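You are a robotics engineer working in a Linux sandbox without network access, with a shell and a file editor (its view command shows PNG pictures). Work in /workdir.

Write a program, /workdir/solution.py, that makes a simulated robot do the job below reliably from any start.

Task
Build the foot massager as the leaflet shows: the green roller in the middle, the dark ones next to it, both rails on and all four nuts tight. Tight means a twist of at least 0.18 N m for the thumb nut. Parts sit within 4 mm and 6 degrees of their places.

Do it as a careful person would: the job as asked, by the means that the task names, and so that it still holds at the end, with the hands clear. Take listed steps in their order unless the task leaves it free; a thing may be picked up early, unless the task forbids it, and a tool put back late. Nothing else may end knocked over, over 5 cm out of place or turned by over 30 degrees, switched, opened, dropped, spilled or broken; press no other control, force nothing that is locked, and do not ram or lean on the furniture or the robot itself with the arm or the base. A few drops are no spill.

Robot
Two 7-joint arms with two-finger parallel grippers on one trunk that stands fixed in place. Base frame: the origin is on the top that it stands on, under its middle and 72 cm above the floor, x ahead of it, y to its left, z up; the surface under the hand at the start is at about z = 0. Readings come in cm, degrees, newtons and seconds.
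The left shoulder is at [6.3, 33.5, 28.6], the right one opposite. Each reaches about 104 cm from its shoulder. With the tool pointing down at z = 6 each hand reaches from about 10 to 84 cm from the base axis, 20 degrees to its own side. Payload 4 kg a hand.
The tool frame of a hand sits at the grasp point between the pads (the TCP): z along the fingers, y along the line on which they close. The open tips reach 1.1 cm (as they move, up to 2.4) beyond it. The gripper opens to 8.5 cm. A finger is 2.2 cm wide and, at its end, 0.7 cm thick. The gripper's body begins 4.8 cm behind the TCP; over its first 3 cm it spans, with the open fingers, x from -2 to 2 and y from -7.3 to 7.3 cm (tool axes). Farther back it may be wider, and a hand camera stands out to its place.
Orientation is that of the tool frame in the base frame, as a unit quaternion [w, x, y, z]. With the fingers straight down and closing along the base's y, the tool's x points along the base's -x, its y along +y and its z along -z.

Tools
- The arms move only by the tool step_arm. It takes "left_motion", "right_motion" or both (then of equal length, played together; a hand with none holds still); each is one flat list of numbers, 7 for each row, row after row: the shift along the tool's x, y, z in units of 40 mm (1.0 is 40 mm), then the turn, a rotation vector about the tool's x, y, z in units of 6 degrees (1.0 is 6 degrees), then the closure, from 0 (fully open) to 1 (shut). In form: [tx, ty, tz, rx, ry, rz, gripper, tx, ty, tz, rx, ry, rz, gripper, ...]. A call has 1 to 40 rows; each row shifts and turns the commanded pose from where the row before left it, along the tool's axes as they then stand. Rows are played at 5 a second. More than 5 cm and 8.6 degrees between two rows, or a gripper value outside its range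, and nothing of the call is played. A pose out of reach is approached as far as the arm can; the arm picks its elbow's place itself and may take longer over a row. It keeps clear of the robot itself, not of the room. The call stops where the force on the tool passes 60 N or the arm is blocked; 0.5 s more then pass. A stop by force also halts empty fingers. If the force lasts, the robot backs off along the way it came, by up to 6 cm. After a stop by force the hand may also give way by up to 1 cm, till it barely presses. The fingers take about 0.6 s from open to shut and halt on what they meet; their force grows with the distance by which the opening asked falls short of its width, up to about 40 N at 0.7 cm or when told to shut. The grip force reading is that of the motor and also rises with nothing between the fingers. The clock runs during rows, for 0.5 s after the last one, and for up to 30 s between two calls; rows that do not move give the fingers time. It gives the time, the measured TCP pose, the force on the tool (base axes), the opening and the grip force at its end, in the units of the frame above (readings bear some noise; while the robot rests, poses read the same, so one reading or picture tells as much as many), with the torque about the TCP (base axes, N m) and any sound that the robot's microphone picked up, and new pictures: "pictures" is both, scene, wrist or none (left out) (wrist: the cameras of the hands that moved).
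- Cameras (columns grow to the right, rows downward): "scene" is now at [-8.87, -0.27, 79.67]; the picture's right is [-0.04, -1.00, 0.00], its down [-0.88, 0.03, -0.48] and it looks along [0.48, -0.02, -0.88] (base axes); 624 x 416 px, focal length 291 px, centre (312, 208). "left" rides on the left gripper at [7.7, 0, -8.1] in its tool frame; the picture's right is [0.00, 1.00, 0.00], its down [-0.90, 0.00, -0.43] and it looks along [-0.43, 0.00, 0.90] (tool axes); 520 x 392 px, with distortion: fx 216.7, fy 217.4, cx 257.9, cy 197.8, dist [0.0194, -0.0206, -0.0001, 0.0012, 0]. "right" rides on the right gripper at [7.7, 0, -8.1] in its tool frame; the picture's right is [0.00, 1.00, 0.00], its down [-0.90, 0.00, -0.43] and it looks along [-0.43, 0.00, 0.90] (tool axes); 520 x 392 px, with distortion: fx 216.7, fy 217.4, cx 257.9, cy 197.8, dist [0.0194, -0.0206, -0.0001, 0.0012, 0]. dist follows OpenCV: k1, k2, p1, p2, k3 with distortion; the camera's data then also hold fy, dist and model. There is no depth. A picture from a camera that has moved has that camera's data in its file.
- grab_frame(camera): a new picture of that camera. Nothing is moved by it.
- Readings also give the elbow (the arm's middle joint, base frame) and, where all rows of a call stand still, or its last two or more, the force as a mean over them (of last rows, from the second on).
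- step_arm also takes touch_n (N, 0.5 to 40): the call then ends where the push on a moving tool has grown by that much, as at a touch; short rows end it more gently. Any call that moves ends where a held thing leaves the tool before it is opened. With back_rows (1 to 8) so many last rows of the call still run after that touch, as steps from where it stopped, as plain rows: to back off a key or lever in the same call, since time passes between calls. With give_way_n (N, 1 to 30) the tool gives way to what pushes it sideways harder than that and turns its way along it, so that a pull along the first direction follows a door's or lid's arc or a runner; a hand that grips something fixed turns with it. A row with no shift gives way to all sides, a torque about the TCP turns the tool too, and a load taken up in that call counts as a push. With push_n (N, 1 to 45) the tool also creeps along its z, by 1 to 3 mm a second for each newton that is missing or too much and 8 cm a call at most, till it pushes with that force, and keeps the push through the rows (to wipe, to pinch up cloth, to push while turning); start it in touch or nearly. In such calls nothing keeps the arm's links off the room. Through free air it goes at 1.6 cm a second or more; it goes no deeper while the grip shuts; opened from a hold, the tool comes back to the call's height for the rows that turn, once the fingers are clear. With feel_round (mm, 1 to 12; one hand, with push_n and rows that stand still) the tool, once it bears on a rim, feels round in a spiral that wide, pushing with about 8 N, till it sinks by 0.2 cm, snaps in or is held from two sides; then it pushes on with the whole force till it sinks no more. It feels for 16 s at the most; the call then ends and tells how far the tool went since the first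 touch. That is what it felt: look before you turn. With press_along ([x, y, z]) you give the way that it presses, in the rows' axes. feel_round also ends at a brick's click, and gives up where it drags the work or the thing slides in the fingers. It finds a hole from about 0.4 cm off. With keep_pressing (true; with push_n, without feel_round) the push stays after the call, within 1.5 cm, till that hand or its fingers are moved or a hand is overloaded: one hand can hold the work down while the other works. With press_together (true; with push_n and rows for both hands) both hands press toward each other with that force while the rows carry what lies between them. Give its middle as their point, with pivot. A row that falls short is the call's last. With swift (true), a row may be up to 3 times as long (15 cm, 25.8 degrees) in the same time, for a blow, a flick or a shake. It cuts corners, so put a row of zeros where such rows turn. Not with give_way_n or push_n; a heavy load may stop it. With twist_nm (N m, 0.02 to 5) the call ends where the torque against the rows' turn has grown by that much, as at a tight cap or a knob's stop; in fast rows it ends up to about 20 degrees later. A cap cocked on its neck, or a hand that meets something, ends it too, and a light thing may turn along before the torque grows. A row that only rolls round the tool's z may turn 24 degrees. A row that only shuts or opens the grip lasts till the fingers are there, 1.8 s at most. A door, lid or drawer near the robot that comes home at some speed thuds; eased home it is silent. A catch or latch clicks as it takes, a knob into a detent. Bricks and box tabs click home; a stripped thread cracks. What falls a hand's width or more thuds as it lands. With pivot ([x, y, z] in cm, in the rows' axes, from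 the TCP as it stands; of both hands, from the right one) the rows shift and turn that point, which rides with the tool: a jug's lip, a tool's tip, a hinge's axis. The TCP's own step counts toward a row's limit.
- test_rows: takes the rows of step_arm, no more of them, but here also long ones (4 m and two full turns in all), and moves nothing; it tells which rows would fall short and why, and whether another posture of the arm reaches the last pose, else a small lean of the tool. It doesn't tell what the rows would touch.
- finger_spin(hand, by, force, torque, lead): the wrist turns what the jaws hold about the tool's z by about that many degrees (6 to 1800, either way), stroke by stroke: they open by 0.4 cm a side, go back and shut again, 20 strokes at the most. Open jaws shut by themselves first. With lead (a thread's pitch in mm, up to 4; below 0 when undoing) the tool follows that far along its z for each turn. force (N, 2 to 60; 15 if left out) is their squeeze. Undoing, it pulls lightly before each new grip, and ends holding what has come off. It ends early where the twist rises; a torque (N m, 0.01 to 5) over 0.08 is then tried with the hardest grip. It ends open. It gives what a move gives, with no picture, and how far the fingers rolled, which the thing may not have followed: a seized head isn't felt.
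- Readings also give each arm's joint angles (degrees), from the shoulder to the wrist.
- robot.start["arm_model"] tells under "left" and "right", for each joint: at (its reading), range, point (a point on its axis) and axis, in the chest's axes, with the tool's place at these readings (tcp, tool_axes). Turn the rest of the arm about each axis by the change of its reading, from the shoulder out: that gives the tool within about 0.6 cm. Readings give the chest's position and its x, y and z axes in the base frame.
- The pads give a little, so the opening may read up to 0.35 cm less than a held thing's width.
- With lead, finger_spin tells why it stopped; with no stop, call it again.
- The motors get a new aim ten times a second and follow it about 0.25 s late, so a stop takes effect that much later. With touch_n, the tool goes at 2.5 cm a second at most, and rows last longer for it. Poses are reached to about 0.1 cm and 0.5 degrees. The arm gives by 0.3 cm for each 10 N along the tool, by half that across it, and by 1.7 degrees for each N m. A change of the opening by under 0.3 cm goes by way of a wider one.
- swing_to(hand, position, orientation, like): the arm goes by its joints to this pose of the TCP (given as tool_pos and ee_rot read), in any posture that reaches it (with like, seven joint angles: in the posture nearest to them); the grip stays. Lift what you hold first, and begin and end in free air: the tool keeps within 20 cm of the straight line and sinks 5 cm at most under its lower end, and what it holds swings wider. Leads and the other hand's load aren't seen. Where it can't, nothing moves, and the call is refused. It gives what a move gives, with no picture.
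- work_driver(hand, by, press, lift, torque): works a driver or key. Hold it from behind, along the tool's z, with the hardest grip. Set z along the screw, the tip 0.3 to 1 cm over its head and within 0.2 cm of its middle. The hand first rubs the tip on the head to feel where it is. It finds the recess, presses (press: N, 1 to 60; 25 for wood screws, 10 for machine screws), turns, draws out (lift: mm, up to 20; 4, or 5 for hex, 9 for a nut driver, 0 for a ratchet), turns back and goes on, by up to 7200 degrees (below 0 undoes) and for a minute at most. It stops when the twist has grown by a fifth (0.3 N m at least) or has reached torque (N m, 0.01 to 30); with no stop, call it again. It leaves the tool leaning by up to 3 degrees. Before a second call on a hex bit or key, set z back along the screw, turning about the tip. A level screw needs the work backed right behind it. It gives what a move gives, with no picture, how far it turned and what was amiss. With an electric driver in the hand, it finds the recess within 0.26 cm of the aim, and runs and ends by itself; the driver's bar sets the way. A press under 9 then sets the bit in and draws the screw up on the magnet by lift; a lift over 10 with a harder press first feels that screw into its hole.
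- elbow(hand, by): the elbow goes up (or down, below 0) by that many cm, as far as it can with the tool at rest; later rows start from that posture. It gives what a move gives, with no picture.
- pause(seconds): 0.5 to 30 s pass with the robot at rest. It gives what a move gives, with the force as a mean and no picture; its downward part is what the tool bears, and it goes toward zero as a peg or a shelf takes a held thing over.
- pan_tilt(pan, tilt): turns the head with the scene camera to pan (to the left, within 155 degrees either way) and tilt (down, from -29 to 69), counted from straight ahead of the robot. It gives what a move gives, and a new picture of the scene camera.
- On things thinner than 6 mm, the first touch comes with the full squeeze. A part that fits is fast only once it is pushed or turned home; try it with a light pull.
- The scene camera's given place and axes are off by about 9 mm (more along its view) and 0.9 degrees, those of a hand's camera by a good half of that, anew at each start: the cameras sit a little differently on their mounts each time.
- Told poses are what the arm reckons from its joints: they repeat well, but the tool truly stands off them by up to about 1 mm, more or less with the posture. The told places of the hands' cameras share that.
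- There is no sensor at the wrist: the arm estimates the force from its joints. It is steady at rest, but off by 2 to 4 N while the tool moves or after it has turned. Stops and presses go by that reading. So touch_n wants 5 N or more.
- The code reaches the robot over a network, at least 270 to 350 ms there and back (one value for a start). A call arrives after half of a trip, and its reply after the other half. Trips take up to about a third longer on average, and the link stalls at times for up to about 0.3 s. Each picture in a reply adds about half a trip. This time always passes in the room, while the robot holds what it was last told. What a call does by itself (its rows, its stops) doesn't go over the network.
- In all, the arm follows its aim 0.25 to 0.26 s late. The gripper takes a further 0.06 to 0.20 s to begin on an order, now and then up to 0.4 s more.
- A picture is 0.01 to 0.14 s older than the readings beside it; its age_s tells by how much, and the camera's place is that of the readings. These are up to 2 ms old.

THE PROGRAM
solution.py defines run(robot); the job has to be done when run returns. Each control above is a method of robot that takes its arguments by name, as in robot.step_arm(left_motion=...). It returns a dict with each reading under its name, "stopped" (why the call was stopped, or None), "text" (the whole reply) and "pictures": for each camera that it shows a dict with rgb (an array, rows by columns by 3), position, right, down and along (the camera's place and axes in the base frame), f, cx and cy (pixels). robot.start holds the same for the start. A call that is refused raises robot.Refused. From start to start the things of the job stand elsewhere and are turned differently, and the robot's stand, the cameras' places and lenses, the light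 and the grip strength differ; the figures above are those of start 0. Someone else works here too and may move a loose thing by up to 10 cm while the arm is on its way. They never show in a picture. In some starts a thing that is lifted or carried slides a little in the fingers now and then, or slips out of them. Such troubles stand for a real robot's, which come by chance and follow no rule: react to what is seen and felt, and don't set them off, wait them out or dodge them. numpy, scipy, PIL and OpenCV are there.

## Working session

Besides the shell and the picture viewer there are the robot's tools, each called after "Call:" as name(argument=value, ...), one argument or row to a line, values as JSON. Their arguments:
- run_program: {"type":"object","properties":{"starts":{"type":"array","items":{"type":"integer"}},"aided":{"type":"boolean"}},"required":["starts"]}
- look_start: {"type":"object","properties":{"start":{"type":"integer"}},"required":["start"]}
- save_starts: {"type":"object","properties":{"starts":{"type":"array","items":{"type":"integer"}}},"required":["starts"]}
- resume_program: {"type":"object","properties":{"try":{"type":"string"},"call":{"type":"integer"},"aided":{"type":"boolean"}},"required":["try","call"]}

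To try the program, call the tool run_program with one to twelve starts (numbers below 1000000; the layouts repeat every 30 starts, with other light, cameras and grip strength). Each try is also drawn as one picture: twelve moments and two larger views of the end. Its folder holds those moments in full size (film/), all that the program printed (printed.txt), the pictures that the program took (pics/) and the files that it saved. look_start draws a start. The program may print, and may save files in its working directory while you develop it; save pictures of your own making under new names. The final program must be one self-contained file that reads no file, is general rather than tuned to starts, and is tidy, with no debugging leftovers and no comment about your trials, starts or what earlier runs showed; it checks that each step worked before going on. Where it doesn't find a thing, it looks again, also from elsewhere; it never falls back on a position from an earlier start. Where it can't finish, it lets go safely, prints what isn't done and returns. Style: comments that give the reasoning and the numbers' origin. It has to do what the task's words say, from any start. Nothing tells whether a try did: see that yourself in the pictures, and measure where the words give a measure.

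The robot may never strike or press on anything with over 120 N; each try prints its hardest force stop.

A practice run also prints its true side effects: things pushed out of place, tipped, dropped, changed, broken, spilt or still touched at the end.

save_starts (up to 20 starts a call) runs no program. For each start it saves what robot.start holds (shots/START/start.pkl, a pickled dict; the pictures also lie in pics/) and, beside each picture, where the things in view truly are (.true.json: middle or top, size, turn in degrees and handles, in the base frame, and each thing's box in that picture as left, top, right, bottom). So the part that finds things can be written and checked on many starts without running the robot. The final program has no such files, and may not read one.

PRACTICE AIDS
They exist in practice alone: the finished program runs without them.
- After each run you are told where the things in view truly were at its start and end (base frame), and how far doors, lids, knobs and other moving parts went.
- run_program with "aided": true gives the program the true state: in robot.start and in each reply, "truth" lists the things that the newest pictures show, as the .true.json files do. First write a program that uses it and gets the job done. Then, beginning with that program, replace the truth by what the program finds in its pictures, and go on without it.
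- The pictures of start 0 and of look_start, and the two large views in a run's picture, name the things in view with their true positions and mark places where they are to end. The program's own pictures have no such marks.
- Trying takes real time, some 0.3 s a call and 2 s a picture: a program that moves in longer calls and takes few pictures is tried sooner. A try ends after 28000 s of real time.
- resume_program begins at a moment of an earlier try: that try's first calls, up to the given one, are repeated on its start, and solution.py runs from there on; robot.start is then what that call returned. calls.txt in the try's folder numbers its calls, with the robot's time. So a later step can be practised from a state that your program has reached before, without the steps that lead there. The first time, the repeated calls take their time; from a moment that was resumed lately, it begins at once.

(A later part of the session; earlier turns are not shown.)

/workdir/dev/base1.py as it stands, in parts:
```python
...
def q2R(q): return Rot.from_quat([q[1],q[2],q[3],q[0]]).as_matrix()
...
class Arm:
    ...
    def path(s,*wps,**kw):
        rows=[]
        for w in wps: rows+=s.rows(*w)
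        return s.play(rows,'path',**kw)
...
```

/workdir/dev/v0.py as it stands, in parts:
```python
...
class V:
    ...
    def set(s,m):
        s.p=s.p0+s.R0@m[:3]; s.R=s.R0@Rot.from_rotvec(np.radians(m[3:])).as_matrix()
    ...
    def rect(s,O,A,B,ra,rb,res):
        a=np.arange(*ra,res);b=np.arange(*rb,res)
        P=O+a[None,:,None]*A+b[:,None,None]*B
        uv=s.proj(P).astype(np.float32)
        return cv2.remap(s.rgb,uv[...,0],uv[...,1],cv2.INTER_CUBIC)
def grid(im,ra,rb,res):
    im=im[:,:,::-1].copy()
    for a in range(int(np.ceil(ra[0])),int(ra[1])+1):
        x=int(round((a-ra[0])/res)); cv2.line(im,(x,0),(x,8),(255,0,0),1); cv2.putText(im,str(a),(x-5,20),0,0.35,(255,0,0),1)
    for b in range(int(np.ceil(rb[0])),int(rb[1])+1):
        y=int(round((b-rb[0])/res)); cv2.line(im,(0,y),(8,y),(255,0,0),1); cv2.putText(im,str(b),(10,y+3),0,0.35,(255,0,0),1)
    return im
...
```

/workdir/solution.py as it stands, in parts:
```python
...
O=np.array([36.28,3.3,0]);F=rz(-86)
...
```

View /workdir/v/a.png

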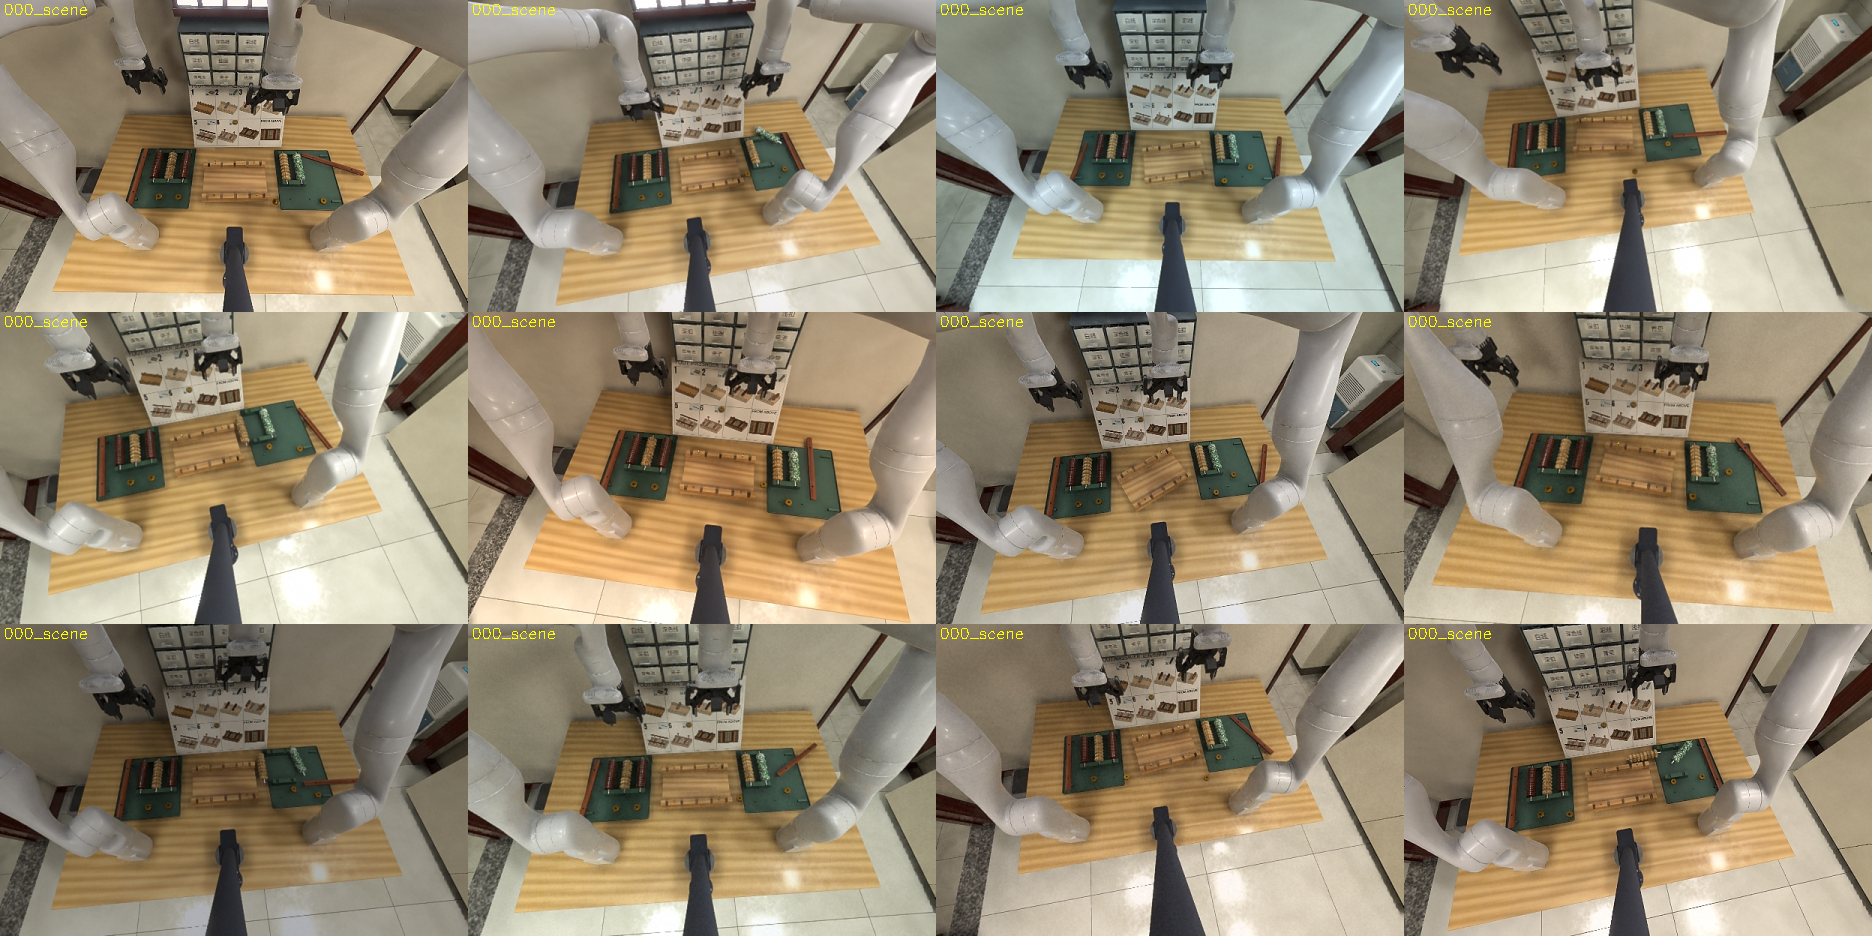

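```bash
cd /workdir; python - <<'EOF'
import pickle,json,glob,numpy as np
for k in range(30):
    s=pickle.load(open(f'shots/{k}/start.pkl','rb'))
    T={}
    for f in glob.glob(f'shots/{k}/pics/*.true.json'):
        for t in json.load(open(f))['things']: T[(t['name'],tuple(t['centre']))]=t
    fr=[t for t in T.values() if 'frame' in t['name']][0]
    rb=sorted([t['centre'] for t in T.values() if 'ribbed' in t['name']],key=lambda c:c[1])[0]
    X0,Y0=rb[0],rb[1]-22
    out=f"{k} F{fr['centre'][:2]} {fr['yaw']:.0f} X0 {X0:.0f} Y0 {Y0:.0f} j7 {s['left_joint angles'][6]:.0f} {s['right_joint angles'][6]:.0f} |"
    for t in T.values():
        c=t['centre']; n=t['name']
        if 'nut' in n:
            if not(abs(c[0]-X0+14)<.1 and abs(abs(abs(c[1]-Y0)-27)-4)<.1): out+=f" N({c[0]:.0f},{c[1]:.0f},{c[2]}{','+str(t['tilt']) if t['tilt'] else ''})"
        elif 'roller' in n and 'tray' not in n and not(abs(c[0]-X0)<.2 and c[2]==2.9): out+=f" {n[:3]}({c[0]:.0f},{c[1]:.0f},{c[2]},{t['yaw']:.0f},{t['tilt']})"
        elif 'rail' in n and not (c[2]==2.2 and t['tilt']==0 and t['yaw']==0): out+=f" R({c[0]:.0f},{c[1]:.0f},{c[2]},{t['yaw']:.0f},{t['tilt']})"
    print(out)
EOF
```

```text
0 F[36.3, 3.3] -86 X0 40 Y0 5 j7 -145 137 | R(34,-40,1.5,-22,5) N(27,-24,1.4)
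1 F[28.1, -0.1] -88 X0 35 Y0 0 j7 151 140 | R(38,-44,1.5,-113,3) N(20,-17,1.1,52) N(20,-36,1.4)
2 F[28.5, -10.0] -90 X0 35 Y0 -10 j7 140 136 | jad(44,-42,2.7,-45,8) N(25,-27,0.9) N(24,-44,1.4)
3 F[27.1, -0.6] -82 X0 35 Y0 0 j7 144 139 | R(24,43,1.8,173,24) R(29,-49,1.1,161,7) N(19,-22,1.4) N(25,-35,1.4)
4 F[32.5, -2.3] -84 X0 35 Y0 0 j7 126 140 | jad(38,-34,2.2,-93,79) R(36,-43,1.4,-26,4) N(7,8,0.9) N(19,-25,1.4) N(20,-33,1.4)
5 F[32.1, 9.6] -95 X0 35 Y0 10 j7 -156 130 | R(27,-36,1.4,89,4) N(13,-2,0.9) N(24,-20,1.4)
6 F[32.5, -12.3] -85 X0 40 Y0 -10 j7 142 143 | R(37,-58,1.0,-167,8) N(24,11,1.4) N(24,-36,1.4) N(34,-44,1.4)
7 F[32.8, -0.2] -89 X0 40 Y0 0 j7 126 138 | too(39,-17,1.7,-90,79) R(32,-48,1.1,17,7) N(29,-26,1.4) N(25,-38,1.4)
8 F[33.5, -5.0] -90 X0 40 Y0 -5 j7 155 142 | too(35,-21,1.7,89,79) jad(37,-36,2.2,118,0) R(37,-52,1.4,157,4) N(26,-32,1.4) N(24,-38,1.4)
9 F[28.5, 0.0] -90 X0 35 Y0 0 j7 146 138 | R(37,-35,1.3,179,2) N(27,-17,0.9) N(21,-26,1.4)
10 F[27.1, -1.6] -103 X0 35 Y0 0 j7 144 140 | R(29,-51,1.1,34,4) N(25,-35,1.4)
11 F[28.4, -0.1] -64 X0 35 Y0 0 j7 143 140 | R(28,-49,1.1,-25,6) N(19,-25,1.4) N(26,-35,1.4)
12 F[31.4, -6.4] -80 X0 35 Y0 -5 j7 154 142 | R(35,-52,1.4,66,4) N(24,-31,1.4) N(24,-37,1.4)
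13 F[31.0, 4.9] -97 X0 35 Y0 5 j7 -138 140 | R(35,-41,1.5,34,5) N(21,-16,1.4) N(32,-29,1.4)
14 F[36.9, 4.2] -89 X0 40 Y0 5 j7 141 140 | R(38,46,2.2,2,0) R(41,-40,1.5,83,4) N(28,-17,1.4) N(26,-22,1.4)
15 F[33.3, 4.9] -86 X0 35 Y0 5 j7 -154 135 | jad(32,-28,2.2,-87,5) R(42,-34,2.0,-179,39) N(22,-22,1.4) N(20,-32,1.4)
16 F[29.2, -0.5] -96 X0 35 Y0 0 j7 129 136 | R(40,-42,2.0,43,7) N(21,-25,1.4) N(23,-38,1.4)
17 F[28.5, 0.0] -90 X0 35 Y0 0 j7 127 140 | too(36,-17,1.7,-90,11) jad(37,-33,2.2,-80,5) R(26,-46,1.4,-89,4) N(24,-28,1.4) N(20,-38,1.4)
18 F[32.1, -0.1] -92 X0 40 Y0 0 j7 127 138 | R(44,-42,1.9,-25,4) N(25,21,1.4) N(19,-10,0.9) N(28,-24,1.4)
19 F[31.8, -0.9] -111 X0 40 Y0 0 j7 156 138 | jad(46,-35,2.6,-53,3) R(41,-47,0.5,178,0) N(23,21,1.4) N(25,-25,1.4) N(31,-40,1.4)
20 F[28.5, 0.0] -90 X0 35 Y0 0 j7 156 142 | R(40,-40,2.0,149,5) N(22,-17,0.9) N(23,-28,1.4)
21 F[28.5, 0.0] -90 X0 35 Y0 0 j7 154 136 | R(30,42,2.2,175,0) R(39,-45,1.5,126,5) N(22,-17,0.9) N(24,-36,1.4)
22 F[32.0, 3.4] -81 X0 40 Y0 5 j7 148 136 | R(42,-41,0.5,-179,0) N(24,-20,1.4) N(36,-33,1.4)
23 F[35.4, -6.4] -82 X0 40 Y0 -5 j7 137 146 | R(38,-48,1.4,-153,4) N(25,12,1.1,18) N(19,-22,0.9) N(28,-29,1.4)
24 F[29.3, -1.6] -85 X0 35 Y0 0 j7 157 138 | R(40,-39,1.8,20,27) N(23,-28,1.4)
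25 F[27.1, -1.2] -90 X0 35 Y0 0 j7 148 142 | too(40,-13,2.3,2,12) jad(39,-31,2.2,39,11) N(19,20,1.4) N(25,-23,1.4) N(25,-36,1.4)
26 F[32.8, -0.2] -88 X0 40 Y0 0 j7 131 138 | R(32,43,1.7,171,14) R(36,-38,1.6,-169,3) N(24,20,1.4) N(12,-8,0.9) N(24,-28,1.4)
27 F[27.1, 8.1] -91 X0 35 Y0 10 j7 -149 135 | R(33,56,0.5,-179,0) R(39,-34,1.6,-3,0) N(20,-11,1.4) N(27,-25,1.4)
28 F[28.5, 0.0] -90 X0 35 Y0 0 j7 136 142 | too(26,-15,1.7,-91,79) R(39,-38,1.7,-14,23) N(17,11,0.9) N(23,-28,1.4)
29 F[30.8, 3.7] -82 X0 35 Y0 5 j7 141 138 | R(34,-42,0.5,180,0) N(24,-28,1.4)
```

```bash
cd /workdir; ls runs/005_start0/*.pkl | xargs -n1 basename | tr '\n' ' '; cat > /tmp/g.py <<'EOF'
import sys; sys.path.insert(0,'dev')
from v0 import *
from base1 import q2R
x=np.load('dev/cal0.npy')
ims=[]
for f in sorted(glob.glob('runs/005_start0/gr*.pkl'))[:6]:
    v=V(f); v.set(x[14:20]); p,q=v.d['pose']; p=np.array(p);R=q2R(q)
    ra,rb=(-9,9),(-8,3.5)
    im=v.rect(p+1.1*R[:,0],R[:,1],R[:,2],ra,rb,0.03)
    im=(255*(im/255.)**0.55).astype(np.uint8)
    ims.append(grid(im,ra,rb,0.03))
while len(ims)%3: ims.append(ims[0]*0)
cv2.imwrite('v/a.png',np.vstack([np.hstack(ims[i:i+3]) for i in range(0,len(ims),3)]))
EOF
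python /tmp/g.py; grep -n "gr" runs/005_start0/solution.py | tail -4
```

```text
f00.pkl f01.pkl f02.pkl f03.pkl f04.pkl f05.pkl f06.pkl f07.pkl f08.pkl f09.pkl f10.pkl f11.pkl f12.pkl f13.pkl f14.pkl f15.pkl f16.pkl f17.pkl gl000.pkl gl020.pkl gl040.pkl gl055.pkl gl070.pkl gl080.pkl gl090.pkl gl100.pkl gr000.pkl gr020.pkl gr040.pkl gr055.pkl gr070.pkl gr080.pkl gr090.pkl gr100.pkl l00.pkl l01.pkl l02.pkl l03.pkl l04.pkl l05.pkl l06.pkl l07.pkl l08.pkl l09.pkl l10.pkl l11.pkl t00.pkl t01.pkl t02.pkl t03.pkl t04.pkl t05.pkl t06.pkl t07.pkl t08.pkl t09.pkl t10.pkl t11.pkl 36:        print(h,'go',np.round(p,2),'err',np.round(q-p,2),np.round(np.degrees(Rot.from_matrix(Q@R.T).as_rotvec()),2),'F',r[h+'_contact_force'],'w',r[h+'_gripper_width'],r[h+'_finger_force'],'t',r['clock'],r['stopped'],r[h+'_joint angles'])
39:        r=s.r.grab_frame(camera=h)
67:        b.play(h,[[0,0,0,0,0,0,g]]); look(f'gr{int(g*100):03d}'); print(g,b.last['right_gripper_width'],b.last['right_finger_force'],b.last['right_tool_pos'],b.last['right_ee_rot'],b.last['clock'])
75:        b.play(h,[[0,0,0,0,0,0,g]]); look(f'gl{int(g*100):03d}'); print(g,b.last['left_gripper_width'],b.last['left_finger_force'])
```

View /workdir/v/a.png

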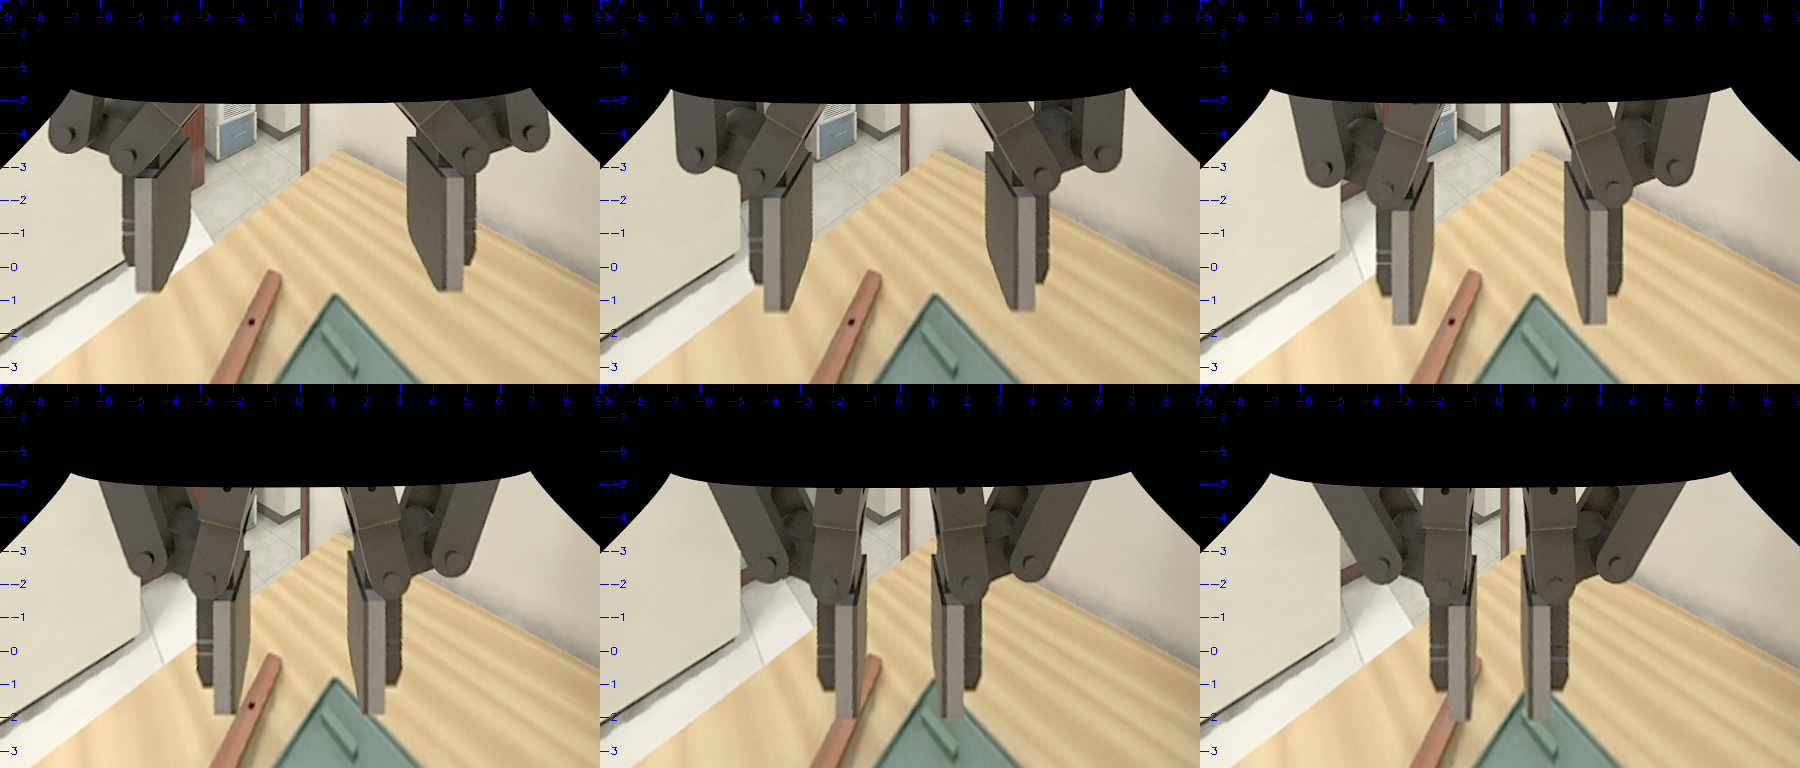

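```bash
cd /workdir; cat > dev/collect.py <<'EOF'
import numpy as np, cv2, pickle, os, time
from scipy.spatial.transform import Rotation as Rot
np.set_printoptions(precision=2,suppress=True,linewidth=200)
def q2R(q): return Rot.from_quat([q[1],q[2],q[3],q[0]]).as_matrix()
DOWN=np.diag([-1.,1,-1])
def rv(v): return Rot.from_rotvec(v,degrees=True).as_matrix()
def rz(a): return rv([0,0,a])
def wrap(a): return (a+180)%360-180
def tip(w): return 1.1-4.4+np.sqrt(5.749**2-(3.7-(8.51-w)/2)**2)
def cl(w): return float(np.clip(1-w/8.51,0,1))
def split(R):
    ax=np.cross([0,0,-1.],R[:,2]); s=np.linalg.norm(ax); t=ax/max(s,1e-9)*np.degrees(np.arctan2(s,-R[2,2]))
    M=rv(-t)@R@DOWN
    return np.degrees(np.arctan2(M[1,0],M[0,0])),t
def join(yaw,t=np.zeros(3)): return rv(t)@rz(yaw)@DOWN
class Arm:
    def __init__(s,robot,h):
        s.r=robot; s.h=h; s.last=robot.start; s.p,s.R=s.pose(); s.g=0.
        s.sh=np.array([6.3,33.5 if h=='left' else -33.5,28.6]); s.side=np.sign(s.sh[1])
    def pose(s): return np.array(s.last[s.h+'_tool_pos']),q2R(s.last[s.h+'_ee_rot'])
    def az(s,p,R):
        w=p-30.95*R[:,2]-s.sh; return np.degrees(np.arctan2(w[1],w[0]))
    def roll(s,p,R): return wrap(split(R)[0]-s.az(p,R)+180)
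    def rows(s,p1,R1,w=None,step=4.5):
        p0,R0=s.p,s.R; p1=np.array(p1,float)
        y0,t0=split(R0); y1,t1=split(R1)
        j=s.last[s.h+'_joint angles'][6]; j0=j+wrap(s.roll(p0,R0)-j)
        dy=s.roll(p1,R1)-j0+s.az(p1,R1)-s.az(p0,R0)
        n=max(1,int(np.ceil(max(np.linalg.norm(p1-p0)/step,np.hypot(dy,np.linalg.norm(t1-t0))/8.3))))
        if w is not None: s.g=cl(w)
        out=[]
        for i in range(1,n+1):
            u=i/n; p=p0+u*(p1-p0); R=join(y0+u*dy,t0+u*(t1-t0))
            d=p-30.95*R[:,2]-s.sh; need=25.5**2-d[0]**2-d[1]**2
            if need>0: p[2]+=max(0,np.sqrt(need)-d[2])
            m=int(np.ceil(np.linalg.norm(p-s.p)/4.9+1e-9)); pa,Ra=s.p,s.R; r=Rot.from_matrix(Ra.T@R).as_rotvec(degrees=True)
            for k in range(m):
                out.append(list(s.R.T@(p-pa)/m/4)+list(r/m/6)+[s.g]); s.R=s.R@rv(r/m)
            s.p,s.R=p,R
        return out
class Bot:
    def __init__(s,robot):
        s.r=robot; s.a={h:Arm(robot,h) for h in ('left','right')}; s.log=[]
    def play(s,name=None,**rows):
        n=max(map(len,rows.values()))+(1 if name else 0)
        rows={h:r+[[0,0,0,0,0,0,s.a[h].g]]*(n-len(r)) for h,r in rows.items()}
        for i in range(0,n,40):
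            kw={'pictures':'wrist'} if name and i+40>=n else {}
            r=s.r.step_arm(**{h+'_motion':[float(v) for q in R[i:i+40] for v in q] for h,R in rows.items()},**kw)
            for a in s.a.values(): a.last=r
        for h in rows:
            a=s.a[h]; q,Q=a.pose()
            print(name,h,a.p,'err',q-a.p,'t',r['clock'],r['stopped'],'j',r[h+'_joint angles'],'nom %.0f'%a.roll(a.p,a.R),[(k,v) for k,v in r.items() if 'reach' in k],'real %.0f'%(time.time()%10000))
            if name: s.log.append({'name':name,'hand':h,'pic':r['pictures'][h],'truth':r.get('truth'),'cmd':(a.p,a.R),'w':r[h+'_gripper_width'],'pose':(r[h+'_tool_pos'],r[h+'_ee_rot'])})
            if np.linalg.norm(q-a.p)>.5: a.p,a.R=q,Q
        return r
def run(robot):
    b=Bot(robot); L,R=b.a['left'],b.a['right']
    b.play(**{a.h:a.rows([33,27*a.side,30],a.R) for a in (L,R)})
    r=b.play('survey',**{a.h:a.rows([33,27*a.side,30],join(180)) for a in (L,R)})
    T=r['truth']; fr=[t for t in T if 'frame' in t['name']][0]; O=np.array(fr['centre'])*[1,1,0]
    park=lambda a:a.rows([33,O[1]+30*a.side,30],join(180),w=8.51)
    b.play('park',**{a.h:park(a) for a in (L,R)})
    for a in (L,R):
        az=a.az(O,DOWN)
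        for i,(j,z,off) in enumerate(((110,17,[0,5]),(20,11,[0,-3]),(-70,16,[0,-4]))):
            Q=join(az+180-j*a.side)
            b.play(f'cal{i}',**{a.h:a.rows(O+[0,off[1]*a.side,z]-3*Q[:,0],Q)})
        for t in T:
            c=np.array(t['centre']); n=t['name']
            if 'tray' in n or not any(k in n for k in('roller','rail','nut')) or (c[1]-O[1])*a.side<0: continue
            if a is L and ((c[2]==2.9 and abs(c[1]-O[1]-25)>5.6) or ('nut' in n and c[1]-O[1]>27)): continue
            ys=[t['yaw'],t['yaw']+180] if 'nut' not in n else [a.az(c,DOWN)+180]
            Q=min((join(y) for y in ys),key=lambda Q:abs(a.roll(c,Q)))
            lat=Q[:,1]*(1 if Q[:,1]@(O+[5,0,0]-c)>0 else -1)
            b.play(f'A {n} {list(c)}',**{a.h:a.rows(c*[1,1,0]+[0,0,16]+8*lat-3*Q[:,0],Q,w=8.51)})
            b.play(f'B {n} {list(c)}',**{a.h:a.rows(c+[0,0,8.5],Q,w=6)})
            b.play(**{a.h:a.rows(a.p*[1,1,0]+[0,0,max(15,a.p[2])],Q)})
        b.play(**{a.h:park(a)})
    r=robot.test_rows(right_motion=[0,0,7,0,0,0,0, 5,0,0,0,0,0,0]); print(r)
    pickle.dump(b.log,open('log.pkl','wb'))
EOF
cp dev/collect.py solution.py
```

```text
(no output)
```

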